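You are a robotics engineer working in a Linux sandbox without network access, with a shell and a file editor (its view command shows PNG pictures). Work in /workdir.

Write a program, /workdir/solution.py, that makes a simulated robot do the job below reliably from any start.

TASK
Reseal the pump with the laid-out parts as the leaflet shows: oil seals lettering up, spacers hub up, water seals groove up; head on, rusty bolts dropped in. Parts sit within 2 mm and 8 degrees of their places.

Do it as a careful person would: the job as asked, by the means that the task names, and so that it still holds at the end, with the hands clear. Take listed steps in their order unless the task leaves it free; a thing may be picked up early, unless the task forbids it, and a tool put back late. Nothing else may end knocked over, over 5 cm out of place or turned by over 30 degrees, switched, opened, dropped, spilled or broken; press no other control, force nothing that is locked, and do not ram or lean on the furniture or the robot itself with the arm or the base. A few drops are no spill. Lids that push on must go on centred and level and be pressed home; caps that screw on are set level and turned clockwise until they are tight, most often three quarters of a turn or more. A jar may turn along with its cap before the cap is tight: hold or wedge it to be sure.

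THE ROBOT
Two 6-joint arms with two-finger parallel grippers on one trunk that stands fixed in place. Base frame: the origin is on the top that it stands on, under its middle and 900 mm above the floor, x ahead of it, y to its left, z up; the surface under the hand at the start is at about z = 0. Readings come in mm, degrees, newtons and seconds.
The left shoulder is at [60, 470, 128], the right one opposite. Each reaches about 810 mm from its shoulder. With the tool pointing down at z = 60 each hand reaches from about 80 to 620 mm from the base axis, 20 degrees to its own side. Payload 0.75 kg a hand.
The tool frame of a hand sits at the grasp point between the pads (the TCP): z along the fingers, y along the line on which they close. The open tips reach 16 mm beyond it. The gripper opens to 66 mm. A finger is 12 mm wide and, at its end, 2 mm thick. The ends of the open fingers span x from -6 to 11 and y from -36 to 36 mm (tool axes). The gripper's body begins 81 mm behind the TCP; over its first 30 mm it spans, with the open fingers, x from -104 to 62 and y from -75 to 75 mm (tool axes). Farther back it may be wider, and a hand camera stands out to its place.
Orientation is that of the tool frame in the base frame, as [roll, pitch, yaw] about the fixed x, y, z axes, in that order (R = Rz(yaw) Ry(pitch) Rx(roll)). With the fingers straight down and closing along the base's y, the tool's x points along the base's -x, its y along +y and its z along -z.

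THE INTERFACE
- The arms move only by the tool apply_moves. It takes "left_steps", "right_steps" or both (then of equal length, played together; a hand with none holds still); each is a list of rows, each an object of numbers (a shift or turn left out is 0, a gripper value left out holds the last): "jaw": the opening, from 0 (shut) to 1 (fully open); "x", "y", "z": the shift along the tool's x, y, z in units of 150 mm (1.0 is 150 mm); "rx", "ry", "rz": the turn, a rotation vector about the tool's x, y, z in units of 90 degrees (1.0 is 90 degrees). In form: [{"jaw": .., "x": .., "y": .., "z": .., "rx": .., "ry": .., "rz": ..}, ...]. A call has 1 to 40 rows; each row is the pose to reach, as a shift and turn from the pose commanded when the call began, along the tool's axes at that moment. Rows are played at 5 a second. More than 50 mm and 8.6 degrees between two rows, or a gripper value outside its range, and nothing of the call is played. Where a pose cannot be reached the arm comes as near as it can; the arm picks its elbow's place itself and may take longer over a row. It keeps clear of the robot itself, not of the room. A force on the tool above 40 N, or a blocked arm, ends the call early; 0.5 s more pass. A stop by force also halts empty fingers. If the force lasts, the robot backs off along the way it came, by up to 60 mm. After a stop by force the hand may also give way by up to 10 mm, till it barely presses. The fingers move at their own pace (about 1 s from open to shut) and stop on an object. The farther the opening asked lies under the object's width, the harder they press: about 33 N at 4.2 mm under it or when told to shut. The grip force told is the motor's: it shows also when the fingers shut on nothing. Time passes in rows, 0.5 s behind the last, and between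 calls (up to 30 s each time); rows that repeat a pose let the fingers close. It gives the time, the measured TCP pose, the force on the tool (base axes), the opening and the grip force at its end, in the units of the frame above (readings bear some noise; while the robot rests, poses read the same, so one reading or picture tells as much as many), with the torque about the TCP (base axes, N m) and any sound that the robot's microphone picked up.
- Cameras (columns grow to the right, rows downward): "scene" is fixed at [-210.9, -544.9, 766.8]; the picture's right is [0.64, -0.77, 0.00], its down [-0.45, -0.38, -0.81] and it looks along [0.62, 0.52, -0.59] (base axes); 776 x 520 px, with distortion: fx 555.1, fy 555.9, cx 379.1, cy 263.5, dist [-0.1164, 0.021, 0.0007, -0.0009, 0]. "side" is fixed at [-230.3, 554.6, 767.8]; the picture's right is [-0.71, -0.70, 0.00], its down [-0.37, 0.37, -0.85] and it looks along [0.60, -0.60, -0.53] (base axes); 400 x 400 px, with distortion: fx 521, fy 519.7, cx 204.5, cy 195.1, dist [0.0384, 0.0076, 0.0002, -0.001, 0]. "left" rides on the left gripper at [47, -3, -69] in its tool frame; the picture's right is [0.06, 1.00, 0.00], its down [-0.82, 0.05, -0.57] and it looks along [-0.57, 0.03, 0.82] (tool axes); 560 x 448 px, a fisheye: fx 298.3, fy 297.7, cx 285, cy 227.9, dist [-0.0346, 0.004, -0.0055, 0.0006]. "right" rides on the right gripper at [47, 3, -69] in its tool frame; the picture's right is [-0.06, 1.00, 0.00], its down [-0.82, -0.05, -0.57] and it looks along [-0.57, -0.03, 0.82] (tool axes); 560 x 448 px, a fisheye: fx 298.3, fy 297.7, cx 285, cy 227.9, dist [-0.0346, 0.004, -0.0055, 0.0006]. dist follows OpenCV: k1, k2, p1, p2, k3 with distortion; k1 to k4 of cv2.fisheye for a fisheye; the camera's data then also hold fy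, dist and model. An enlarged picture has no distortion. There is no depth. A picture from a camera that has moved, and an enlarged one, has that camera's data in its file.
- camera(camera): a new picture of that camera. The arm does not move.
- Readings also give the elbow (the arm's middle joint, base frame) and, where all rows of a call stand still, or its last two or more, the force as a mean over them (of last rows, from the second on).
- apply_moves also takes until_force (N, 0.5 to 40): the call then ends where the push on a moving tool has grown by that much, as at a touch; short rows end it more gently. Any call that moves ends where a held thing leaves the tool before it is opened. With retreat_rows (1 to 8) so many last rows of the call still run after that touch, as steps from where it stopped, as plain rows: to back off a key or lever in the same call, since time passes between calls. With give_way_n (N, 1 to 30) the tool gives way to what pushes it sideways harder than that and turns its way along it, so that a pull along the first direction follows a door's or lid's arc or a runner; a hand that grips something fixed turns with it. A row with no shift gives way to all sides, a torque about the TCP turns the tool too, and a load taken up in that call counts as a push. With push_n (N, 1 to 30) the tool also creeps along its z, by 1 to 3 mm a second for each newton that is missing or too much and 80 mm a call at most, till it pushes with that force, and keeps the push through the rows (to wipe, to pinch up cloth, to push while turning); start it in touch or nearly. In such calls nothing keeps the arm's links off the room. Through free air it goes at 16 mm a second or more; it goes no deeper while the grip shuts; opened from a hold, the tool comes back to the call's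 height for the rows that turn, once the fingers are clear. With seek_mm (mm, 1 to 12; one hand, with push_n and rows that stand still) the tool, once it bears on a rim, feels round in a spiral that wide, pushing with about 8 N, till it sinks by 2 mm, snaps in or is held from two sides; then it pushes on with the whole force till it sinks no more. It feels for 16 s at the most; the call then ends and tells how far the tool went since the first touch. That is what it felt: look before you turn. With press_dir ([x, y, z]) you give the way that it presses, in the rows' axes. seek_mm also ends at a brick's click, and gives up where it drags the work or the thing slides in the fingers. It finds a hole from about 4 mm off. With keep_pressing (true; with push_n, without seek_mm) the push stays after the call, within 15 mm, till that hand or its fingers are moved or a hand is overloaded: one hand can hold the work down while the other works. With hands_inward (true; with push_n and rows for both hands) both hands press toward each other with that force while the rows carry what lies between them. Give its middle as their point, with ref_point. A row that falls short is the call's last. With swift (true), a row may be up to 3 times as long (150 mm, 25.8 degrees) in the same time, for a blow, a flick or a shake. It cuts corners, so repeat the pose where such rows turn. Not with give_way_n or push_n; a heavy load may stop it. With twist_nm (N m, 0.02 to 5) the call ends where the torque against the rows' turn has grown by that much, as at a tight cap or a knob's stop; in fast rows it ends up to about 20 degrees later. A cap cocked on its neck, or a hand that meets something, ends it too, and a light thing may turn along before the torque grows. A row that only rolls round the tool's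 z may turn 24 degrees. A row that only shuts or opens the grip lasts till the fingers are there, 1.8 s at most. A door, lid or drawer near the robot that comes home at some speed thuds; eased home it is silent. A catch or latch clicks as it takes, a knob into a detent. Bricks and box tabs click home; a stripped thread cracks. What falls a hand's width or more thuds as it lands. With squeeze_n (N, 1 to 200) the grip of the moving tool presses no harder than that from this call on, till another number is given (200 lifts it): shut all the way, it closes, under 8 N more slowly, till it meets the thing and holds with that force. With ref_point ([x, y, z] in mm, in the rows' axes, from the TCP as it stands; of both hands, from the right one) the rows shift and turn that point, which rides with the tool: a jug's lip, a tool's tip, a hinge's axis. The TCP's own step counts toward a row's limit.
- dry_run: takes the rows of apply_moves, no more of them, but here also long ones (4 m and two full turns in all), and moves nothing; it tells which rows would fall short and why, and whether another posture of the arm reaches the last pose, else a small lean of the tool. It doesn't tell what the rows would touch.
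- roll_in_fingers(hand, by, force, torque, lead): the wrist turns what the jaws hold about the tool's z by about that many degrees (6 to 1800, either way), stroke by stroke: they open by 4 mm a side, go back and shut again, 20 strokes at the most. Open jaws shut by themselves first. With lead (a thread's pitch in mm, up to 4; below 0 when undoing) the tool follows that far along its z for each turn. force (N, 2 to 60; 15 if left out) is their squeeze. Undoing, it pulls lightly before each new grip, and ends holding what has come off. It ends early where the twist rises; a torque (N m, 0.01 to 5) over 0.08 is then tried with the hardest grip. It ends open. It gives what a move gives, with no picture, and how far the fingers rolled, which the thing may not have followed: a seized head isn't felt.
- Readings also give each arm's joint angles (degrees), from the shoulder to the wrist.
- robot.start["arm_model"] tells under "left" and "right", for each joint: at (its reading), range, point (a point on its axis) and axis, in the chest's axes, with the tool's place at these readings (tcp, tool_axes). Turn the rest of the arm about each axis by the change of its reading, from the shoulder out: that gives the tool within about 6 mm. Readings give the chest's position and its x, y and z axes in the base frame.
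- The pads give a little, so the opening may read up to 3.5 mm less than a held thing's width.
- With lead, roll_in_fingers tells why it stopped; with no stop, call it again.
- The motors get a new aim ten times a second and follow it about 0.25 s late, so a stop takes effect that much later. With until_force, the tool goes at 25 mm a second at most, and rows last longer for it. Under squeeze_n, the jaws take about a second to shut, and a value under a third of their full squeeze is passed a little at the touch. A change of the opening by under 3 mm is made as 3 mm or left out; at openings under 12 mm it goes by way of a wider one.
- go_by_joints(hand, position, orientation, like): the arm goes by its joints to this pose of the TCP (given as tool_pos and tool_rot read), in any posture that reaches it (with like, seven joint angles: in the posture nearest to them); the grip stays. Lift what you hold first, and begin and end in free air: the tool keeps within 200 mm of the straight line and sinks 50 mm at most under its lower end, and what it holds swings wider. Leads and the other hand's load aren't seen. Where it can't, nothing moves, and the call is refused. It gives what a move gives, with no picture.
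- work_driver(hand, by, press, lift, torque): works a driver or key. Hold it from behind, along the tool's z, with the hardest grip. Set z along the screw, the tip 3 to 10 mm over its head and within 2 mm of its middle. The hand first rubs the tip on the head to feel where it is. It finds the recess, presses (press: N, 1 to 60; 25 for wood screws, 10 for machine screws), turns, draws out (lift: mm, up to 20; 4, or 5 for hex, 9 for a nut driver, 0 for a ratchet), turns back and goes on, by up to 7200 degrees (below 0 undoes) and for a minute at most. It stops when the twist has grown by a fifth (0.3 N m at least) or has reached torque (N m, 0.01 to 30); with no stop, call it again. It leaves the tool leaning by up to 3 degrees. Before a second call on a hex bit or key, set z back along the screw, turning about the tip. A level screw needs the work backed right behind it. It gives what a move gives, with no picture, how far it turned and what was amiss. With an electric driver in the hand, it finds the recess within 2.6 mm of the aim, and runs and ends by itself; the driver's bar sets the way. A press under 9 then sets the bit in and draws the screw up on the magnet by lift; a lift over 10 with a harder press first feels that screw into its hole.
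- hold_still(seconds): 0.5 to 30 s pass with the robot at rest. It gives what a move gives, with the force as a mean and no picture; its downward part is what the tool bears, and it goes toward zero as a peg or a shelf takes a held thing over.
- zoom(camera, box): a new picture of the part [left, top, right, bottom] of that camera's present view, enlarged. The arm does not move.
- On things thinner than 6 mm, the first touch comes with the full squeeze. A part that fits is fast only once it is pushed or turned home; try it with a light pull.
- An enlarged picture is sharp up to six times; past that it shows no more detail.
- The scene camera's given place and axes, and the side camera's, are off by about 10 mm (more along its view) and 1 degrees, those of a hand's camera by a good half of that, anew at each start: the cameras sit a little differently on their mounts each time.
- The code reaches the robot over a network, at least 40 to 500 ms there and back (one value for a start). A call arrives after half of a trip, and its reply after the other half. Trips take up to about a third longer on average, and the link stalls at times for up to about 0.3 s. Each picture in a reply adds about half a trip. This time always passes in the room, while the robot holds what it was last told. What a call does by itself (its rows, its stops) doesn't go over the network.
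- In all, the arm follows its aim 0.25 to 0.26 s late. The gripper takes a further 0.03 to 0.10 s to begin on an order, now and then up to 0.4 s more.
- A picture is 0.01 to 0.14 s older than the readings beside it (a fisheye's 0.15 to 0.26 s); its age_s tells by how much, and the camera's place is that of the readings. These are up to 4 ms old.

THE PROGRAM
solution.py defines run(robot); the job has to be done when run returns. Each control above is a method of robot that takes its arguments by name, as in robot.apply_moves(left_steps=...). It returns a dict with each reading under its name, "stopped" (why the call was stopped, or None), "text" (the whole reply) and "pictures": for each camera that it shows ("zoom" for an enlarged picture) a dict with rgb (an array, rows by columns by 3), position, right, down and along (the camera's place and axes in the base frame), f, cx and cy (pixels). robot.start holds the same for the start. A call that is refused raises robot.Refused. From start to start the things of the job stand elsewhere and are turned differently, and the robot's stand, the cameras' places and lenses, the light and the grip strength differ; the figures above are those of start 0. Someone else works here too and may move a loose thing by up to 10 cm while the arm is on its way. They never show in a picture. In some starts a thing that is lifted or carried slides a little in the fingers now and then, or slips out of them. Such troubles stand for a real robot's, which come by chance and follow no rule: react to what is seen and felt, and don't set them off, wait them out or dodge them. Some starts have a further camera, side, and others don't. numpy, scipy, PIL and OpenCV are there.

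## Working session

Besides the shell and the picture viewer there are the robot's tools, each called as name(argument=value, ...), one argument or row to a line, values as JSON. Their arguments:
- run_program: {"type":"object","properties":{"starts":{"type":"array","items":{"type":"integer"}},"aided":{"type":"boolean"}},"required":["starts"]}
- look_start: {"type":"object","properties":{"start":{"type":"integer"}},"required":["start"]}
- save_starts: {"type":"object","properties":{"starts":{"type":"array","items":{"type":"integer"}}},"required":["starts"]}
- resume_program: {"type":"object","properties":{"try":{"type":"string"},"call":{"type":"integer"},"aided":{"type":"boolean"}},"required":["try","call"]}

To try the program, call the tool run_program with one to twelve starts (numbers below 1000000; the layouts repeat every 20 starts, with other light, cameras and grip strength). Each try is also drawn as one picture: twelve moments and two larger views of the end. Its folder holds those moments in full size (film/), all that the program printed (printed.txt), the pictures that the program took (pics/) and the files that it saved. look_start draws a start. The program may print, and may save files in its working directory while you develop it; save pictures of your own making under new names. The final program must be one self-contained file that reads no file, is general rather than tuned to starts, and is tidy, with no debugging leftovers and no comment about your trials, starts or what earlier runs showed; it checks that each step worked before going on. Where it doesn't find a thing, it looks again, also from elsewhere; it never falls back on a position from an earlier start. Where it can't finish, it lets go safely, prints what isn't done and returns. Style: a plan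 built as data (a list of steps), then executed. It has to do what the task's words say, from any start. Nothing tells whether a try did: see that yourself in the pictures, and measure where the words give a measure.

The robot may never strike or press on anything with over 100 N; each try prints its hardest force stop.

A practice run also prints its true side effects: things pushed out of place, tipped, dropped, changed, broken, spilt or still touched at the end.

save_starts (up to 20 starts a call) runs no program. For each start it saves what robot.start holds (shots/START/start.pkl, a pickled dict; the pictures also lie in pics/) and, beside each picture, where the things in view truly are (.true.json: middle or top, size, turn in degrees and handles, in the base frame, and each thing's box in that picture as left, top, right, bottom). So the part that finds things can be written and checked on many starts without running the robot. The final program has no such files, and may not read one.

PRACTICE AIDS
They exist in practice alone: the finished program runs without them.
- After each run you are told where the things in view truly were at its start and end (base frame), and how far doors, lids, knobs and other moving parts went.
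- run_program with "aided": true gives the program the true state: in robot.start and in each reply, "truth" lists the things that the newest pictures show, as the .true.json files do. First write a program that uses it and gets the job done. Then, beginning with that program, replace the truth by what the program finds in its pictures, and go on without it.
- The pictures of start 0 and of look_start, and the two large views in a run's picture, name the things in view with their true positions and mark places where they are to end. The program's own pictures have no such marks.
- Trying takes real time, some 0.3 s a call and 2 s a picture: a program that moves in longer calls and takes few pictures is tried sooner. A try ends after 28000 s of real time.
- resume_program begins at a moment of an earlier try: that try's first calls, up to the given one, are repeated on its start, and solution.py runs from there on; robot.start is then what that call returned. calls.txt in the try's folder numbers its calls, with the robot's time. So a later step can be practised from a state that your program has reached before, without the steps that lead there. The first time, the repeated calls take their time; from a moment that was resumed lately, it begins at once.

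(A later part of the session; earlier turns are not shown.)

```bash
cd /workdir; cat dev/src/b_edges.py dev/src/c_parts.py dev/src/d_map.py
```

```text
# ---------------------------------------------------------------- fitting outlines to pictures

class Outline:
    """Points of a thing's edges, with tangents, outward directions and expected contrast.

    contrast is 1 where the inside is darker, -1 where it is lighter, 0 where either may be.
    """

    def __init__(self, points, tangents, outward, visible=True, contrast=0, group=0):
        count = len(points)
        self.points = np.asarray(points, float)
        self.tangents = np.broadcast_to(tangents, (count, 3))
        self.outward = np.broadcast_to(outward, (count, 3))
        self.visible = np.broadcast_to(visible, count)
        self.contrast = np.broadcast_to(contrast, count)
        self.group = np.broadcast_to(group, count)

    @staticmethod
    def join(parts, pose=None):
        whole = Outline(*(np.concatenate([getattr(p, name) for p in parts]) for name in (
            "points", "tangents", "outward", "visible", "contrast", "group")))
        if pose is not None:
            whole.points = pose(whole.points)
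            whole.tangents, whole.outward = whole.tangents @ pose.rot.T, whole.outward @ pose.rot.T
        return whole

    def in_picture(self, picture):
        """Pixels of the points and the outward normals there."""
        uv = picture.project(self.points)
        along = unit(picture.project(self.points + 0.1 * self.tangents) - uv)
        normal = along[:, ::-1] * [1, -1]
        out = picture.project(self.points + 0.1 * self.outward) - uv
        return uv, normal * np.where(np.sum(normal * out, 1) < 0, -1, 1)[:, None]


def spokes(count):
    angle = np.arange(count) * 2 * math.pi / count
    return np.c_[np.cos(angle), np.sin(angle), np.zeros(count)]


def circle(centre, radius, count, hole=False, **options):
    """A level circle; for a hole, its outside is toward the centre."""
    out = spokes(count)
    return Outline(centre + radius * out, out[:, [1, 0, 2]] * [-1, 1, 0], -out if hole else out, **options)


def segment(a, b, outward, count, **options):
    a, b = np.asarray(a, float), np.asarray(b, float)
    return Outline(a + ((np.arange(count) + 0.5) / count)[:, None] * (b - a), unit(b - a), outward, **options)


def at_level(points, eye, z):
    """Where the lines of sight to these points cross a level."""
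    return eye + (points - eye) * ((z - eye[2]) / (points[..., 2] - eye[2]))[..., None]


def edge_channels(picture):
    """Brightness on a scale that evens out shade, and yellowness."""
    if not hasattr(picture, "channels"):
        rgb = cv2.GaussianBlur(picture.rgb.astype(np.float32), (0, 0), 0.8)
        green, blue = rgb[..., 1], rgb[..., 2]
        picture.channels = np.dstack([rgb.mean(2), (green - blue) / (green + blue + 25)])
    return picture.channels


def edge_profiles(picture, outline, reach, yellow):
    """How well an edge fits at each whole offset along each point's normal."""
    uv, normal = outline.in_picture(picture)
    offsets = np.arange(-reach - 3, reach + 4)
    tangent = normal[:, ::-1] * [1, -1]
    grid = uv[:, None] + offsets[:, None] * normal[:, None]
    values = np.mean([picture.sample(edge_channels(picture), grid + k * tangent[:, None])
                      for k in (-3, -1.5, 0, 1.5, 3)], 0)
    slope = values[:, 3:-1] - values[:, 1:-3] + 0.5 * (values[:, 4:] - values[:, :-4])
    level = ndimage.maximum_filter1d(values[..., 0], 15, axis=1)[:, 2:-2] + 12
    light = slope[..., 0] / level
    contrast = outline.contrast[:, None]
    strength = np.where(contrast == 0, np.abs(light), light * contrast)
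    if yellow:
        strength = np.hypot(np.maximum(strength, 0), yellow * slope[..., 1])
    return uv, normal, strength, outline.visible & picture.shows(uv, 5)


def edge_points(picture, outline, reach, yellow, least):
    """The picture's edges nearest to an outline: pixels, normals and weights."""
    uv, normal, strength, usable = edge_profiles(picture, outline, reach, yellow)
    inner = strength[:, 1:-1]
    peak = (inner >= strength[:, :-2]) & (inner > strength[:, 2:]) & (inner > least)
    offsets = np.arange(-reach, reach + 1)
    merit = peak * np.sqrt(np.abs(inner)) * np.exp(-0.5 * (offsets / (0.7 * reach)) ** 2)
    rows, best = np.arange(len(uv)), merit.argmax(1)
    a, b, c = (strength[rows, best + k] for k in range(3))
    offset = offsets[best] + np.clip(0.5 * (a - c) / np.minimum(a - 2 * b + c, -1e-9), -0.5, 0.5)
    weight = usable * peak[rows, best] * np.minimum(1, np.abs(b) / (3 * least))
    return uv + offset[:, None] * normal, normal, weight, usable


class Fit:
    """The pose near a rough one that lays an outline on the pictures' edges, and the share found there.

    spread tells how far three shifts and three turns, along the given axes, may be off.
    """

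    def __init__(self, pictures, outline, rough, spread, axes=np.eye(3), reaches=(14, 8, 5, 3), yellow=0.0,
                 least=0.05):
        def placed(values):
            return Pose(rough.p + axes @ values[:3], turn(axes @ values[3:]) @ rough.rot)

        def misses(values):
            move = placed(values) @ placed(origin).inv()
            uv = np.concatenate([p.project(move(o.points)) for p, o in zip(pictures, outlines)])
            return np.sum((uv - target) * normal, 1)

        x, spread = np.zeros(6), np.array(spread, float)
        for reach in reaches:
            origin = x
            outlines = [outline(placed(x), p) for p in pictures]
            found = [edge_points(p, o, reach, yellow, least) for p, o in zip(pictures, outlines)]
            target, normal, weight, usable = (np.concatenate(v) for v in zip(*found))
            base = misses(x)
            slopes = np.array([(misses(x + 0.01 * d) - base) * 100 for d in np.eye(6)]).T
            for scale in np.geomspace(reach / 2, max(0.6, reach / 6), 6):
                miss = base + slopes @ (x - origin)
                w = weight / (1 + (miss / scale) ** 2) ** 2 / 4
                information = slopes.T @ (w[:, None] * slopes) + np.diag(spread ** -2)
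                x = x - np.linalg.solve(information, slopes.T @ (w * miss) + x / spread ** 2)
        self.pose = placed(x)
        self.hit, self.usable = weight * (np.abs(base + slopes @ (x - origin)) < 2), usable
        self.group = np.concatenate([o.group for o in outlines])
        self.deviation = np.sqrt(np.diag(np.linalg.inv(information)))
        self.share = self.hit.sum() / max(usable.sum(), 10)

    def share_of(self, group):
        mine = self.group == group
        return self.hit[mine].sum() / max(self.usable[mine].sum(), 3)

    def evidence(self, group):
        """Points of a group that were found, less those that should show and don't."""
        mine = self.group == group
        return 2 * self.hit[mine].sum() - self.usable[mine].sum()


def gradients(picture, step):
    """Shade-free brightness and yellowness gradients of the picture shrunk by a whole factor."""
    cache = picture.__dict__.setdefault("gradients", {})
    if step not in cache:
        small = cv2.GaussianBlur(edge_channels(picture), (0, 0), 0.6 * step)[::step, ::step].copy()
        small[..., 0] = np.log(small[..., 0] + 12)
        cache[step] = [cv2.Sobel(small, cv2.CV_32F, 1 - k, k) / 4 for k in (0, 1)]
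    return cache[step]


def shift_scores(picture, outline, reach, step, yellow=0.0, cap=0.15):
    """How well an outline fits when shifted over a square of pixels; also the shifts."""
    uv, normal = outline.in_picture(picture)
    count = math.ceil(reach / step)
    border = 2 * count + 1
    gx, gy = (np.pad(g, ((border, border), (border, border), (0, 0))) for g in gradients(picture, step))
    total = np.zeros((2 * count + 1, 2 * count + 1), np.float32)
    used = np.flatnonzero(outline.visible & picture.shows(uv, -reach))
    for k in used:
        u, v = np.round(uv[k] / step).astype(int) + border
        window = np.s_[v - count:v + count + 1, u - count:u + count + 1]
        (nx, ny), contrast = normal[k], outline.contrast[k]
        across = nx * gx[window] + ny * gy[window]
        along = np.abs(nx * gy[window] - ny * gx[window])
        value = (across[..., 0] * contrast if contrast else np.abs(across[..., 0])) - along[..., 0]
        if yellow:
            value = value + yellow * (np.abs(across[..., 1]) - along[..., 1])
        total += np.clip(value / cap, -0.5, 1)
    return total / max(len(used), 10), np.arange(-count, count + 1) * step


def best_match(picture, outline, roughs, reach, step, **options):
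    """Of some rough poses, each shifted level by up to reach mm, the one that suits best; also its score."""
    matches = []
    for rough in roughs:
        scale = picture.focal[0] / norm(rough.p - picture.camera.p)
        scores, shifts = shift_scores(picture, outline(rough, picture), reach * scale, step, **options)
        row, column = np.unravel_index(scores.argmax(), scores.shape)
        moved = picture.on_level(picture.project(rough.p) + [shifts[column], shifts[row]], rough.p[2])
        matches.append((Pose(moved, rough.rot), float(scores.max())))
    return max(matches, key=lambda match: match[1])
# ---------------------------------------------------------------- the parts' shapes

PLUNGER_RADIUS = 5.95
PLUNGER_STOP = 14.0  # the height of a plunger that is pushed in
PLUNGERS = vec((0, -30, 14.5), (0, 0, 21.5), (0, 30, 18))
HOLES = vec((22, -54, 0), (22, 54, 0), (-22, -54, 0), (-22, 54, 0), (-22, 0, 0))
HOLE_RADIUS = 3.0
BOSS_HEIGHT = 24.0
PLATE_HEIGHT = 5.0
BOLT_LENGTH = 37.0  # from the middle of its head

# Rings as stacked tubes: the outer wall and the bore, each from (radius, z) up to (radius, z).
TUBES = {
    "oil seal": vec([[(10.0, 0.1), (10.0, 4.55)], [(6.0, 0.0), (5.92, 4.35)]]),
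    "water seal": vec([[(9.8, 0.0), (10.5, 5.3)], [(6.3, 0.0), (5.96, 4.8)]]),
    "spacer": vec([[(12.9, 0.1), (12.95, 2.9)], [(6.5, 0.0), (6.65, 2.7)]],
                  [[(9.25, 2.95), (9.2, 8.1)], [(7.85, 2.95), (7.92, 8.1)]]),
}
GROOVE = vec((9.58, 5.3), (7.42, 5.2))


def radial(points):
    return np.hypot(points[..., 0], points[..., 1])


def hidden_by(tubes, points, eye):
    """Which points are hidden from an eye above by upright tubes round the origin."""
    hidden = np.zeros(len(points), bool)
    for foot, top in tubes.transpose(0, 2, 1, 3):
        for (outer, z), (inner, _) in np.linspace(foot, top, 9):
            r = radial(at_level(points, eye, z))
            hidden |= (z > points[:, 2] + 0.6) & (r < outer - 0.05) & (r > inner + 0.05)
    return hidden


def ring_outline(shape, pose, picture, feet=True, plunger=None, count=48):
    """A ring's rims; group 0 is its contour, 1 its bore's contour, 2 the creases, 3 the groove.

    A dark ring's foot is lost in its own shadow where it lies on something. A plunger, given by its
    top, hides what lies behind it.
    """
    eye, tubes = pose.inv()(picture.camera.p), TUBES[shape]
    dark = 0 if shape == "spacer" else 1
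    facing = spokes(count) @ eye
    parts = []
    for level, tube in enumerate(tubes):
        for hole, wall in enumerate(tube):
            flare = (wall[1, 0] - wall[0, 0]) / (wall[1, 1] - wall[0, 1])
            wall_seen = (facing > wall[0, 0] + flare * eye[2]) != hole
            for top, (radius, z) in enumerate(wall):
                rim = circle(z * UP, radius, count, hole)
                contour = (wall_seen != top) & (level == 0)
                rim.visible = (wall_seen | (top == 1)) & ~hidden_by(tubes, rim.points, eye)
                if dark:
                    rim.visible &= contour & (feet or top == 1)
                rim.contrast, rim.group = contour * dark, np.where(contour, hole, 2)
                parts.append(rim)
    if shape == "water seal":
        parts += [circle(z * UP, radius, count, hole, contrast=1, group=3) for hole, (radius, z) in enumerate(GROOVE)]
    whole = Outline.join(parts, pose)
    if plunger is not None:
        for z in plunger[2] - np.arange(0, 22, 1.5):
            behind = radial(at_level(whole.points, picture.camera.p, z) - plunger) < PLUNGER_RADIUS + 0.7
            whole.visible = whole.visible & ~(behind & (z > whole.points[:, 2] - 1.5))
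    return whole


def tube_flanks(radius, foot, top, eye, count, **options):
    """The two straight sides of an upright cylinder round the origin."""
    toward = unit(eye * [1, 1, 0])
    near = min(radius / max(radial(eye), 1e-6), 1.0)
    sides = [near * toward + k * math.sqrt(1 - near ** 2) * np.cross(UP, toward) for k in (1, -1)]
    return [segment(radius * s + foot * UP, radius * s + top * UP, s, count, visible=near < 0.8, **options)
            for s in sides]


def tube_end(radius, z, way, eye, count, **options):
    """The part of a cylinder's end, facing up (way 1) or down, that lies on its contour."""
    rim = circle(z * UP, radius, count, **options)
    rim.visible = (spokes(count) @ eye > radius) != (way * (eye[2] - z) > 0)
    return rim


def bolt_outline(pose, picture):
    """A bolt's contour; group 0 is its shank, 1 its head, 2 its tip."""
    eye = pose.inv()(picture.camera.p)
    shank = (tube_flanks(3.0, -14, -4, eye, 8, contrast=1) + tube_flanks(2.8, 1 - BOLT_LENGTH, -14, eye, 16, contrast=1)
             + [tube_end(2.55, 0.2 - BOLT_LENGTH, -1, eye, 24, contrast=1, group=2)])
    head = tube_flanks(5.0, -2.8, 2.5, eye, 6, contrast=1, group=1)
    ends = [tube_end(4.7, 2.95, 1, eye, 32, contrast=1, group=1), tube_end(4.95, -3, -1, eye, 32, contrast=1, group=1)]
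    for part in shank:
        part.visible = part.visible & (radial(at_level(part.points, eye, -3)) > (5.5 if eye[2] > -3 else 0))
    ends[1].visible &= np.abs(ends[1].points @ np.cross(UP, unit(eye * [1, 1, 0]))) > 3.4
    return Outline.join(shank + head + ends, pose)


def plunger_outline(pose, picture, length=10.0):
    """The face, the chamfer's foot and the flanks of a plunger."""
    eye = pose.inv()(picture.camera.p)
    parts = [circle(0 * UP, 5.16, 36), circle(-0.8 * UP, PLUNGER_RADIUS, 36, group=1)]
    if length > 2:
        parts += tube_flanks(PLUNGER_RADIUS, -length, -1, eye, 10, group=2)
    return Outline.join(parts, pose)


def pump_outline(pose, picture, plungers=PLUNGERS):
    """The pump's bolt holes (groups 0 to 4) and the faces of its plungers."""
    return Outline.join([circle(hole, HOLE_RADIUS, 24, contrast=1, group=k) for k, hole in enumerate(HOLES)]
                        + [circle(top, 5.16, 24, group=5) for top in plungers], pose)


def behind_head(points, eye):
    """Which points of the head its towers and its pipe hide from an eye above."""
    hidden = np.zeros(len(points), bool)
    for z, radius in zip(range(6, 60, 3), [16] * 5 + [13] * 9 + [11] * 4):
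        crossed = at_level(points, eye, z)
        solid = np.min([radial(crossed - (0, y, 0)) for y in (-30, 0, 30)], 0) < radius
        solid |= (np.abs(crossed[:, 1]) < 67) & (np.hypot(crossed[:, 0], z - 38) < 11)
        if z <= BOSS_HEIGHT:
            solid |= np.min([radial(crossed - hole) for hole in HOLES], 0) < 6.3
        hidden |= solid & (z > points[:, 2] + 0.5)
    return hidden


def head_outline(pose, picture):
    """The holes of the head's bosses (groups 0 to 4), the bosses' rims (5) and its plate's contour (6)."""
    eye = pose.inv()(picture.camera.p)
    parts = [circle(hole + BOSS_HEIGHT * UP, 3.3, 24, contrast=1, group=k) for k, hole in enumerate(HOLES)]
    parts += [circle(hole + BOSS_HEIGHT * UP, 5.8, 24, group=5) for hole in HOLES]
    for out, reach, half in ((EX, 29, 60), (-EX, 29, 60), (EY, 66, 23), (-EY, 66, 23)):
        middle = reach * out + (0 if eye @ out > reach else PLATE_HEIGHT) * UP
        along = half * np.cross(UP, out)
        parts.append(segment(middle - along, middle + along, out, int(half / 1.5), group=6))
    whole = Outline.join(parts)
    whole.visible = ~behind_head(whole.points, eye)
    return Outline.join([whole], pose)
# ---------------------------------------------------------------- the map of the bench

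def peaks(score, least, apart):
    """Indices of the local maxima of a score, the best first."""
    tops = np.argwhere((score == ndimage.maximum_filter(score, 5)) & (score > least))
    kept = []
    for top in tops[np.argsort(-score[tuple(tops.T)])][:400]:
        if all(norm(top - other) > apart for other in kept):
            kept.append(top)
    return kept


def shifted_image(image, offset):
    """The image's values at each pixel plus an offset (row, column)."""
    move = np.float32([[1, 0, -offset[1]], [0, 1, -offset[0]]])
    return cv2.warpAffine(image, move, image.shape[::-1], borderMode=cv2.BORDER_REPLICATE)


def round_about(image, radius, rank):
    """Of 16 values on a circle round each pixel, the one of this rank."""
    values = np.array([shifted_image(image, radius * spoke) for spoke in spokes(16)])
    return np.partition(values, rank, axis=0)[rank]


def box_kernel(half_length, half_width, yaw, reach):
    x, y = np.mgrid[-reach:reach + 1, -reach:reach + 1]
    along, across = (np.dstack([x, y]) @ rot_z(yaw)[:2, :2]).transpose(2, 0, 1)
    return np.float32(np.clip(half_length + 0.5 - np.abs(along), 0, 1) * np.clip(half_width + 0.5 - np.abs(across), 0, 1))


class Map:
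    """The bench top from above, a pixel a millimetre, as the median of hand-camera pictures."""

    LOW, HIGH = vec(70, -400), vec(680, 480)

    def __init__(self, pictures, z=3.0, low=LOW, high=HIGH):
        self.low = np.floor(low)
        x, y = np.mgrid[self.low[0]:high[0], self.low[1]:high[1]]
        grid = np.dstack([x, y, np.full_like(x, z)])
        layers = np.full((len(pictures),) + x.shape + (3,), np.inf, np.float16)
        self.views = np.zeros(x.shape, int)
        for layer, picture in zip(layers, pictures):
            uv, sight = picture.project(grid), grid - picture.camera.p
            seen = (picture.shows(uv) & (unit(sight)[..., 2] < -0.6)
                    & (picture.sample(picture.arm.open_view, uv) > 0))
            if seen.sum() > 500:
                values = np.log(picture.sample(picture.rgb, uv)[seen] + 8.0)
                layer[seen] = values - np.median(values, 0)
                self.views += seen
        layers.sort(0)
        middle = [np.take_along_axis(layers, k[None, ..., None], 0)[0].astype(np.float32)
                  for k in (np.maximum(self.views - 1, 0) // 2, self.views // 2)]
        self.colour = np.nan_to_num(np.mean(middle, 0), posinf=0)
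        self.dark = -self.colour.mean(2)
        self.yellow = cv2.GaussianBlur(self.colour[..., 1] - self.colour[..., 2], (0, 0), 1)

    def place(self, index):
        return np.r_[self.low + index, 0]

    def rings(self, image, wall, outside, least):
        score = round_about(image, wall, 3) - round_about(image, outside, 9)
        return [(self.place(i), score[tuple(i)]) for i in peaks(score, least, 14)]

    def seals(self):
        """Places and scores of what may be seals, the likeliest first."""
        return self.rings(cv2.GaussianBlur(self.dark, (0, 0), 0.8), 8.2, 13.5, 0.3)

    def spacers(self):
        return self.rings(self.yellow, 10.0, 17.0, 0.08)

    def bolts(self):
        """Middles, scores and headings (either way) of short, dark, rusty bars."""
        dark = cv2.GaussianBlur(self.dark, (0, 0), 1.0)
        rust = cv2.GaussianBlur(self.colour[..., 0] - self.colour[..., 2], (0, 0), 1.0)
        best, way = np.zeros_like(dark), np.zeros_like(dark)
        for yaw in range(0, 180, 6):
            along, across = rot_z(yaw).T[:2]
            ridge = dark - np.maximum(shifted_image(dark, 8 * across), shifted_image(dark, -8 * across))
            line = np.sort([shifted_image(ridge, s * along) for s in np.linspace(-16, 16, 9)], 0)[:6].mean(0)
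            beyond = np.maximum(*(np.minimum(shifted_image(ridge, 25 * s), shifted_image(ridge, 31 * s))
                                  for s in (along, -along)))
            red = np.mean([shifted_image(rust, s * along) for s in np.linspace(-16, 16, 9)], 0)
            score = (line - 0.7 * np.maximum(beyond, 0)) * np.clip(red / 0.12, 0, 1)
            way[score > best] = yaw
            best = np.maximum(best, score)
        return [(self.place(i), best[tuple(i)], way[tuple(i)]) for i in peaks(best, 0.25, 18)]

    def rectangle(self, image, length, width, yaws):
        """Middle, heading and score of the rectangle that stands out most from what is round it."""
        small, best = cv2.resize(image, None, fx=0.5, fy=0.5, interpolation=cv2.INTER_AREA), (None, 0, 0)
        reach = int(math.hypot(length, width) / 4) + 8
        for yaw in yaws:
            inner, outer = (box_kernel(length / 4 + k, width / 4 + k, yaw, reach) for k in (0, 5))
            score = cv2.filter2D(small, -1, inner / inner.sum() - (outer - inner) / (outer - inner).sum(),
                                 borderType=cv2.BORDER_CONSTANT)
            top = np.unravel_index(score.argmax(), score.shape)
            if score[top] > best[2]:
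                best = (self.place(2 * np.array(top) + 0.5), yaw, float(score[top]))
        return best

    def head(self):
        return self.rectangle(np.clip(self.yellow, 0, 0.3) / 0.3, 58, 132, range(-90, 90, 3))

    def pump(self):
        return self.rectangle(np.clip(self.dark - 0.25, 0, 0.4) / 0.4, 130, 190, range(-30, 31, 3))

    def taken(self):
        """Where something other than the bare top shows; stains have no sharp edges."""
        smooth, window = cv2.GaussianBlur(self.colour, (0, 0), 1.0), np.ones((5, 5))
        edges = (cv2.dilate(smooth, window) - cv2.erode(smooth, window)).max(2) > 0.3
        edges &= ndimage.minimum_filter(self.views, 9) > 0
        odd = (np.ptp(smooth, axis=2) > 0.25) | (self.dark > 0.8) | (self.dark < -0.38)
        solid = ndimage.binary_propagation(edges, mask=edges | odd) | (self.views == 0)
        solid = ndimage.binary_fill_holes(ndimage.binary_closing(solid, iterations=2, border_value=1))
        return ndimage.binary_opening(ndimage.binary_erosion(solid, border_value=1), border_value=1)
```

```bash
cd /workdir; cat dev/src/e_see.py dev/src/f_bench.py dev/src/g_stock.py
```

```text
# ---------------------------------------------------------------- seeing the parts from close by

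LEVEL = np.eye(3)
FIXED = 0.01


def shape_of(kind):
    return "spacer" if kind.endswith("spacer") else kind


def lying_bolt(middle, way):
    """The pose of a bolt on the bench whose head lies toward a heading from its middle."""
    rot = rot_z(way) @ rot_y(87)
    return Pose(middle + 17 * rot[:, 2], rot)


def resting(kind, spot, way):
    """The pose of a ring or bolt that lies at a spot of the bench top."""
    return lying_bolt(spot + 4.1 * UP, way) if kind == "bolt" else Pose(spot, rot_z(way))


def middle_of(kind, pose):
    return pose({"bolt": -17, "head": 24}.get(kind, 3) * UP)


def see_ring(picture, shape, rough, reach):
    """A ring that lies on the bench."""
    yellow = float(shape == "spacer")
    start, _ = best_match(picture, partial(ring_outline, shape), [rough], reach, 3, yellow=yellow)
    fits = [Fit([picture], partial(ring_outline, shape, feet=False), start, (2, 2, 2, tilt, tilt, FIXED),
                reaches=reaches, yellow=yellow) for tilt, reaches in ((1, (14, 8, 5, 3)), (8, (18, 14, 10, 8, 5, 3)))]
    return fits[int(fits[1].share > fits[0].share + 0.06)]


def face_shades(picture, pose, radii, z):
    """Logarithms of the brightness on circles round a ring's axis: radius by angle."""
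    points = pose(np.multiply.outer(radii, spokes(216)) + z * UP)
    return np.log(picture.sample(cv2.GaussianBlur(picture.gray(), (0, 0), 1.1), picture.project(points)) + 3)


def groove_depth(picture, pose):
    """How much darker the middle of a seal's face is than its inner lip."""
    lip, middle = (face_shades(picture, pose, radii, 4.9).mean(0) for radii in ((6.6, 6.9), (8.2, 8.5, 8.8)))
    return float(np.median(lip - middle))


def lettering(picture, pose):
    """How strongly the eight lettered panels of an oil seal show on a ring's face."""
    shade = face_shades(picture, pose, np.linspace(7.7, 8.9, 5), 4.5).mean(0)
    ripple = np.clip(shade - ndimage.median_filter(shade, 31, mode="wrap"), -0.5, 0.5)
    return float(abs(np.fft.rfft(ripple)[8])) * 2 / len(ripple)


def see_seal(picture, rough, reach):
    """The fit and the kind of a dark ring on the bench; a plain washer has no kind."""
    water = see_ring(picture, "water seal", rough, reach)
    if water.share_of(3) > 0.7 and groove_depth(picture, water.pose) > 0.3:
        return water, "water seal"
    oil = see_ring(picture, "oil seal", rough, reach)
    return oil, "oil seal" if lettering(picture, oil.pose) > 0.1 else None


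def brassiness(pictures, place):
    """How yellow a spacer is beside the bench top, over the views that are free of glare."""
    radii, values = np.arange(7, 23, 0.7), []
    for picture in pictures:
        uv = picture.project(place + 3 * UP + np.multiply.outer(radii, spokes(48)))
        if (25 < angle_between(picture.camera.p - place, UP) < 70 and picture.shows(uv).all()
                and picture.sample(picture.arm.open_view, uv).all()):
            rgb = picture.sample(picture.rgb.astype(np.float32), uv)
            yellow = np.log((rgb[..., 1] + 4) / (rgb[..., 2] + 4))
            yellow = (yellow - np.median(yellow[radii > 17]))[radii < 13.5]
            brass = (yellow > 0.2) & (rgb[radii < 13.5].max(2) < 250)
            if brass.mean() > 0.4:
                values.append(np.median(yellow[brass]))
    return float(np.mean(values)) if values else math.nan


def see_bolt(picture, rough, reach):
    way, middle = heading(rough.rot[:, 2]), middle_of("bolt", rough)
    roughs = [lying_bolt(middle, way + back + d) for back in (0, 180) for d in range(-9, 10, 3)]
    start, _ = best_match(picture, bolt_outline, roughs, reach, 4)
    return Fit([picture], bolt_outline, start, (2, 2, 1.2, 1.5, 1.5, 5))


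def see_head(picture, rough, reach, turns=range(-6, 7, 2)):
    """The standing head, and how clearly its fifth boss tells which way round it is."""
    start, _ = best_match(picture, head_outline, [Pose(rough.p, rot_z(d) @ rough.rot) for d in turns], reach, 2, yellow=1)
    fits = [Fit([picture], head_outline, Pose(start.p, rot_z(back) @ start.rot), (3, 3, 2, 0.3, 0.3, 3),
                reaches=(8, 6, 4, 3), yellow=1, least=0.04) for back in (0, 180)]
    return max(fits, key=lambda fit: fit.evidence(4)), abs(fits[0].evidence(4) - fits[1].evidence(4))


def see_held_head(picture, hold):
    """The head between the fingers: it can swivel about the line on which they close."""
    rough = picture.tool @ hold
    return Fit([picture], head_outline, rough, (1, 1.5, 1, 2, 1, 1.5), rough.rot, (14, 10, 8, 6, 4, 3), 1, 0.04)


def see_pump(pictures, rough, reach):
    roughs = [Pose(rough.p, rot_z(d) @ rough.rot) for d in range(-4, 5, 2)]
    start, _ = best_match(pictures[-1], pump_outline, roughs, reach, 2)
    return Fit(pictures, pump_outline, start, (3, 3, 3, 0.2, 0.2, 2), reaches=(10, 8, 6, 4, 3), least=0.03)


def see_held_ring(picture, shape, hold, plunger=None):
    """A ring between the fingers: it can slide along them and swivel about the line on which they close."""
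    tool, yellow = picture.tool, float(shape == "spacer")
    squash = max(0.0, 1 - (picture.jaw + 0.3) / 21) if shape == "water seal" else 0.0

    def outline(pose, picture):
        whole = ring_outline(shape, pose, picture, plunger=plunger)
        whole.points = whole.points - squash * np.outer((whole.points - pose.p) @ tool.rot[:, 1], tool.rot[:, 1])
        return whole

    roughs = [tool @ Pose(hold.p + z * UP, rot_y(tilt) @ hold.rot) for z in (-2, 0, 2) for tilt in (-12, 0, 12)]
    slid = tool.inv() @ best_match(picture, outline, roughs, 2.5, 3, yellow=yellow)[0]
    slid.p[1] = hold.p[1]
    fits = [Fit([picture], outline, tool @ start, (1.5, 0.5, 1.2, 1.5, 6, FIXED), tool.rot, reaches, yellow)
            for start, reaches in ((hold, (24, 18, 14, 10, 8, 5, 3)), (slid, (12, 10, 8, 5, 3)))]
    return fits[int(fits[1].share > fits[0].share + 0.03)]


def see_held_bolt(picture, hold):
    """A bolt whose head is between the fingers: it can swivel about the line on which they close."""
    def outline(pose, picture):
        whole = bolt_outline(pose, picture)
        whole.contrast = whole.contrast * (whole.group != 1)
        return whole

    tool = picture.tool
    roughs = [tool @ Pose(hold.p, rot_y(d) @ hold.rot) for d in range(-12, 13, 2)]
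    start, _ = best_match(picture, outline, roughs, 1.0, 3)
    return Fit([picture], outline, start, (1.0, 0.6, 1.0, 2, 4, 2), tool.rot, (14, 10, 8, 5, 3))


def see_boss(picture, rough):
    """The top of one of the head's bosses, with its hole."""
    def outline(pose, picture):
        return Outline.join([circle(0 * UP, 3.3, 36, contrast=1), circle(0 * UP, 5.8, 36, group=1)], pose)

    start, _ = best_match(picture, outline, [rough], 2.5, 2, yellow=1)
    return Fit([picture], outline, start, (1, 1, 0.3, FIXED, FIXED, FIXED), reaches=(8, 6, 4, 3), yellow=1, least=0.04)


def see_standing_bolt(picture, boss):
    """A bolt in a boss, at any height."""
    def outline(pose, picture):
        whole = bolt_outline(pose, picture)
        whole.visible = whole.visible & (whole.points[:, 2] > boss[2] - 1)
        return whole

    start, _ = best_match(picture, outline, [Pose(boss + z * UP, LEVEL) for z in np.arange(2, 34, 0.7)], 0.8, 2)
    return Fit([picture], outline, start, (0.6, 0.6, 2, 1, 1, FIXED), reaches=(8, 6, 4, 3))


def see_plunger(picture, top, floor, slides):
    """The top of a plunger that may have slid by any of these heights; rings hide it up to a floor."""
    def outline(pose, picture):
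        return plunger_outline(pose, picture, min(10.0, pose.p[2] - floor))

    start, _ = best_match(picture, outline, [Pose(top + z * UP, LEVEL) for z in slides], 1.0, 2)
    return Fit([picture], outline, start, (0.7, 0.7, 0.2 * np.ptp(slides) + 0.1, FIXED, FIXED, FIXED),
               reaches=(8, 6, 4, 3), least=0.03)


def see_threaded_ring(picture, shape, top, seat):
    """A ring on a plunger: level at any height down to its seat, or hanging askew from the plunger's top."""
    outline, yellow = partial(ring_outline, shape, plunger=top), float(shape == "spacer")
    level = [Pose(np.r_[top[:2], z], LEVEL) for z in np.arange(seat - 1, top[2] + 1, 0.7)]
    askew = [Pose(top + 0.7 * low - (1 + 0.07 * tilt) * UP, turn(np.cross(UP, low) * tilt))
             for tilt in (7, 14, 21, 28, 35) for low in spokes(16)]
    starts = [best_match(picture, outline, roughs, reach, 2, yellow=yellow)[0] for roughs, reach in ((level, 0.6), (askew, 2.5))]
    fits = [Fit([picture], outline, start, (0.8, 0.8, 3, 6, 6, FIXED), reaches=(12, 10, 8, 6, 4, 3), yellow=yellow)
            for start in starts]
    return fits[int(fits[1].share > fits[0].share + 0.03)]
# ---------------------------------------------------------------- what stands on the bench

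TRUNK_ROOM = 50.0  # round the robot's own trunk
PUMP_HEIGHT = 81.0
PUMP_BOXES = [(-66, 66, -97, 97, 14), (-45, 45, -68, 68, 82), (-8, 8, -38, 38, 103), (-50, 50, 68, 135, 100)]
HEAD_BOXES = [(-30, 30, -67, 67, 25), (-10, 10, -67, 67, 48), (-11, 11, -42, 42, 58)]


class Part:
    """A loose part: where it lies, or how a hand holds it."""

    def __init__(self, kind, pose):
        self.kind, self.pose, self.hold, self.fitted = kind, pose, None, False

    @property
    def middle(self):
        return middle_of(self.kind, self.pose)


def disc(radius):
    return cv2.getStructuringElement(cv2.MORPH_ELLIPSE, (2 * radius + 1, 2 * radius + 1))


def finger_points(jaw):
    """Points on the fingers, in the tool's frame."""
    return np.array([TIP + (x * (6 + 0.15 * back), side * (jaw / 2 + out * min(2 + 0.5 * back, 38)), -back)
                     for back in (0, 4, 9, 16, 25, 36, 50, 65, 80) for x in (-1, -0.5, 0, 0.5, 1)
                     for side in (-1, 1) for out in (0, 1)])


BODY = np.array([(x, y, z) for x in np.linspace(-62, 62, 7) for y in np.linspace(-75, 75, 8) for z in (-81, -125)]
                + [(x, y, z) for x in (-104, -83) for y in (-30, -10, 10, 30) for z in (-81, -125)]
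                + [(x, y, z) for x in (30, 50, 70) for y in (-22, 0, 22) for z in (-64, -90)]
                + [(45 * x, 45 * y, z) for x, y, _ in spokes(8) for z in (-160, -200)], float)


class Bench:
    """A map of heights: the pump, the parts and all else that the survey showed."""

    def __init__(self, chart, pump, parts):
        self.low, self.pump, self.parts = chart.low, pump, parts
        self.clutter = np.zeros(chart.dark.shape, np.float32)
        known = cv2.dilate(np.uint8(self.heights() > 0), disc(3))
        brass = cv2.dilate(known, disc(25)) & cv2.dilate(np.uint8(chart.yellow > 0.08), disc(3))
        taken = cv2.morphologyEx(np.uint8(chart.taken()) & ~(known | brass), cv2.MORPH_OPEN, disc(1))
        broad = taken & cv2.dilate(cv2.morphologyEx(taken, cv2.MORPH_OPEN, disc(16)), disc(8))
        rim = np.ones_like(taken)
        rim[1:-35, 1:-1] = chart.views[1:-35, 1:-1] == 0
        self.clutter += np.maximum(7 * taken, 19 * broad)
        self.clutter[(rim & taken) > 0] = 100

    def draw_boxes(self, heights, pose, boxes, foot):
        for x0, x1, y0, y1, top in sorted(boxes, key=lambda box: box[4]):
            corners = pose([(x0, y0, 0), (x1, y0, 0), (x1, y1, 0), (x0, y1, 0)])[:, :2] - self.low
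            cv2.fillConvexPoly(heights, np.int32(np.round(corners[:, ::-1])), float(foot + top))

    def heights(self, but=None):
        heights = self.clutter.copy()
        self.draw_boxes(heights, self.pump, PUMP_BOXES, 0)
        for part in self.parts:
            if part is but or part.hold is not None:
                continue
            if part.kind == "head":
                self.draw_boxes(heights, part.pose, HEAD_BOXES, part.pose.p[2])
                continue
            ends = part.pose(np.outer((0, -34) if part.kind == "bolt" else (0, 0), UP))
            width, top = {"bolt": (9, 5), "spacer": (26, 8)}.get(shape_of(part.kind), (21, 5))
            layer = np.zeros_like(heights)
            cv2.line(layer, *np.int32(np.round(ends[:, 1::-1] - self.low[::-1])).tolist(), float(ends[0, 2] + top), width)
            heights = np.maximum(heights, layer)
        return heights

    def under(self, image, points):
        """A map's values under these points."""
        index = np.clip(np.round(points[..., :2] - self.low).astype(int), 0, np.array(image.shape) - 1)
        return image[index[..., 0], index[..., 1]]

    def room(self, but=None):
        """How far each spot lies from the nearest thing and from the map's edge."""
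        return ndimage.distance_transform_edt(np.pad(self.heights(but)[1:-1, 1:-1] == 0, 1))


class Clearance:
    """Judges poses of a hand against the heights on the bench."""

    def __init__(self, bench, jaw, but=None):
        self.under, self.heights = bench.under, bench.heights(but)
        self.near = cv2.dilate(self.heights, disc(3))
        self.wide = cv2.dilate(self.heights, disc(10))
        self.fingers = finger_points(jaw)

    def clear(self, points, gap):
        return bool((points[:, 2] > self.under(self.wide, points) + gap).all() and radial(points).min() > TRUNK_ROOM)

    def cost(self, pose):
        """Grows as the fingers come near small things; infinite if the hand would strike something."""
        fingers, body = pose(self.fingers), pose(BODY)
        near = self.under(self.near, fingers)
        if not self.clear(body, 5) or ((near > 12) & (near > fingers[:, 2])).any():
            return math.inf
        height = np.maximum(fingers[:, 2], 0.1)
        return 3.0 * (self.under(self.heights, fingers) > height).sum() + 0.7 * (near > height).sum()

    def passes(self, poses, load):
        """Whether the hand, and these points of its load, can swing through these poses."""
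        return self.clear(np.concatenate([pose(np.r_[self.fingers, BODY, load]) for pose in poses]), 12)

    def shows(self, camera, point):
        """Whether nothing stands between a camera and the neighbourhood of a point."""
        sight = point + np.linspace(0.1, 0.9, 25)[:, None] * (camera - point)
        return bool((self.under(self.wide, sight) < np.maximum(sight[:, 2], 15)).all())
# ---------------------------------------------------------------- taking stock

NO_LOAD = np.zeros((0, 3))
SPACERS = ("scuffed spacer", "clean spacer", "clean spacer")


def cheapest(options, surcharge=lambda option: 0.0):
    """Of tuples that begin with a cost, the cheapest with its surcharge added; None if all are infinite."""
    best = (math.inf,)
    for option in sorted(options, key=lambda option: option[0]):
        if option[0] >= best[0]:
            break
        cost = option[0] + surcharge(option)
        if cost < best[0]:
            best = (cost,) + option[1:]
    return best if best[0] < math.inf else None


class Workcell:
    """The two arms and what they know of the bench."""

    def __init__(self, robot):
        self.left, self.right = self.arms = [Arm(robot, hand) for hand in HANDS]
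        self.parts, self.bench, self.pump, self.active = [], None, None, None
        self.level, self.surveys = 0.0, 0

    # -- moving about

    def use(self, arm):
        """Get the other arm out of the way."""
        if self.active not in (None, arm):
            park(self.active)
        self.active = arm

    def go(self, arm, goal, jaw=None, load=NO_LOAD, pace=35.0):
        """Travel to a true pose, as low as the things on the way allow."""
        self.use(arm)
        clearance = Clearance(self.bench, max(arm.jaw, jaw or 0))
        for _ in range(3):
            for height in range(30, 250, 20):
                legs = arm.route(goal, height, pace)
                swing_over = arm.steps(legs[0][0], legs[1][0], 12, False)
                if clearance.passes([arm.true_pose(q) for q in swing_over], load):
                    break
            if not arm.follow(legs, jaw):
                return
        raise Failed("the %s arm was stopped on its way" % arm.hand)

    def view(self, point, distance, arms=None, yaws=range(-180, 180, 15), slant=18.0):
        """Bring a hand camera to look at a point from about this slant; gives the arm."""
        def blocked(option):
            _, arm, pose = option
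            return 0.0 if clearance.passes([pose], NO_LOAD) and clearance.shows(pose(arm.mount.p), point) else math.inf

        clearance, options = Clearance(self.bench, OPEN), []
        for arm, yaw, lean, aim in product(arms or self.arms, yaws, range(-40, 21, 10), (TIP, TIP + 22 * EX)):
            sight = unit(aim - arm.mount.p)
            pose = pose_at(point, arm.mount.p + distance * sight, attitude(yaw, lean))
            q = arm.joints(pose)
            if q is not None:
                cost = arm.strain(q) + 0.6 * abs(angle_between(pose.rot @ sight, -UP) - slant)
                options.append((cost + 0.03 * np.abs(q - arm.q).max() + 8 * (arm is not self.active), arm, pose))
        best = cheapest(options, blocked)
        if best is None:
            if distance > 260:
                raise Failed("no hand can get a view of %s" % np.round(point))
            return self.view(point, distance + 30, arms, yaws, slant)
        self.go(best[1], best[2], OPEN)
        return best[1]

    # -- the survey

    def survey(self):
        """Pictures of the whole bench; the first ones calibrate the arms, later ones come from elsewhere."""
        pictures = []
        if self.bench is None:
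            for arm in self.arms:
                arm.take_command()
            self.active = self.left
        for arm in reversed(self.arms):
            self.use(arm)
            for pose in survey_poses(arm, self.surveys):
                if self.bench is None:
                    arm.travel(pose, 150)
                else:
                    while not Clearance(self.bench, OPEN).passes([pose], NO_LOAD):
                        pose = pose.shifted(20 * UP)
                    if arm.margin(arm.joints(pose)) < 3:
                        continue
                    self.go(arm, pose, OPEN)
                pictures.append(arm.look())
        self.surveys += 1
        if self.bench is None:
            calibrate(self.arms, pictures)
        return pictures

    def take_stock(self):
        """Survey the bench and make out the parts that are new or have moved."""
        pictures = self.survey()
        chart = Map(pictures, self.level + 3)
        measured = self.pump is not None
        if not measured:
            middle, yaw, score = chart.pump()
            if score < 0.4:
                raise Lost("the pump was not found")
        pump = self.pump if measured else Pose(middle + PUMP_HEIGHT * UP, rot_z(yaw))
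        before = [part for part in self.parts if not part.fitted]
        self.parts = [part for part in self.parts if part.fitted]
        for seen in self.candidates(chart, pump):
            same = [part for part in before if part.kind.endswith(seen.kind) and radial(part.middle - seen.middle) < 7]
            self.parts.append(same[0] if same else seen)
        self.name_spacers(pictures)
        self.bench = Bench(chart, pump, self.parts)
        if not measured:
            self.measure_pump()
        self.name_seals()
        self.bench = Bench(chart, self.pump, self.parts)
        note("stock", [(p.kind, p.middle) for p in self.parts])

    def candidates(self, chart, pump):
        """What the map shows of loose parts, clear of the pump and the head."""
        def loose(spot):
            x, y, _ = pump.inv()(spot)
            return (abs(x) > 66 or not -97 < y < 140) and not any((np.abs(head.pose.inv()(spot))[:2] < (32, 68)).all()
                                                                  for head in heads)

        heads, table = [], self.level * UP
        middle, yaw, score = chart.head()
        if score > 0.45 and not self.count("head", fitted=True):
            heads.append(Part("head", Pose(middle + table, rot_z(yaw))))
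        parts = list(heads)
        for kind, found, count in (("seal", chart.seals(), 9), ("spacer", chart.spacers(), 3), ("bolt", chart.bolts(), 5)):
            found = [spot for spot in found if loose(spot[0])]
            for spot in [spot for spot in found if spot[1] > 0.45 * found[0][1]][:count - self.count(kind, fitted=True)]:
                parts.append(Part(kind, resting(kind, spot[0] + table, spot[2] if kind == "bolt" else 0)))
        return parts

    def count(self, kind, fitted=None):
        return sum(part.kind.endswith(kind) and fitted in (None, part.fitted) for part in self.parts)

    def name_spacers(self, pictures):
        """Of the spacers without a name, the dullest is the scuffed one if that is missing."""
        names = list(SPACERS)
        for part in self.parts:
            if part.kind in names:
                names.remove(part.kind)
        nameless = [(brassiness(pictures, part.pose.p), part) for part in self.parts if part.kind == "spacer"]
        note("spacers", [(b, p.pose.p) for b, p in nameless])
        if len(set(names)) == 1 or (len(nameless) == len(names) and not any(math.isnan(b) for b, _ in nameless)):
            for name, (_, part) in zip(names, sorted(nameless, key=lambda pair: pair[0])):
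                part.kind = name

    def name_seals(self):
        """Look at the dark rings from close by, the likeliest first, till six seals are known."""
        while self.count("oil seal") < 3 or self.count("water seal") < 3:
            nameless = [part for part in self.parts if part.kind == "seal"]
            if not nameless:
                break
            part = max(nameless[:max(1, 6 - self.count(" seal"))], key=lambda part: part.pose.p[1])
            fit, kind = see_seal(self.view(part.middle, 125).zoom(part.middle, 22), part.pose, 6)
            note("inspect", kind, part.pose.p, fit.pose.p, angle_between(fit.pose.rot[:, 2], UP), fit.share)
            part.kind, part.pose = kind or "seal", fit.pose
            if kind is None:
                self.parts.remove(part)
        self.parts[:] = [part for part in self.parts if part.kind != "seal"]
        levels = [part.pose.p[2] for part in self.parts if part.kind.endswith("seal") and not part.fitted]
        if len(levels) > 3:
            self.level = float(np.median(levels))

    def measure_pump(self):
        pictures, pump = [], self.bench.pump
        for yaw, slant, reach in ((-90, 17, 24), (-45, 27, 5)):
            self.view(pump.p, 175, [self.left], [heading(pump.rot[:, 0]) + yaw], slant)
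            pictures.append(self.left.zoom(pump(np.r_[HOLES, PLUNGERS]), reach + 5))
            fit = see_pump(pictures, pump, reach)
            pump = fit.pose
            note("pump", pump.p, heading(pump.rot[:, 0]), fit.share, [fit.share_of(k) for k in range(6)])
        if fit.share < 0.45:
            raise Lost("the pump's holes and plungers were not made out")
        self.pump = self.bench.pump = pump
        self.plungers = pump(PLUNGERS)
```

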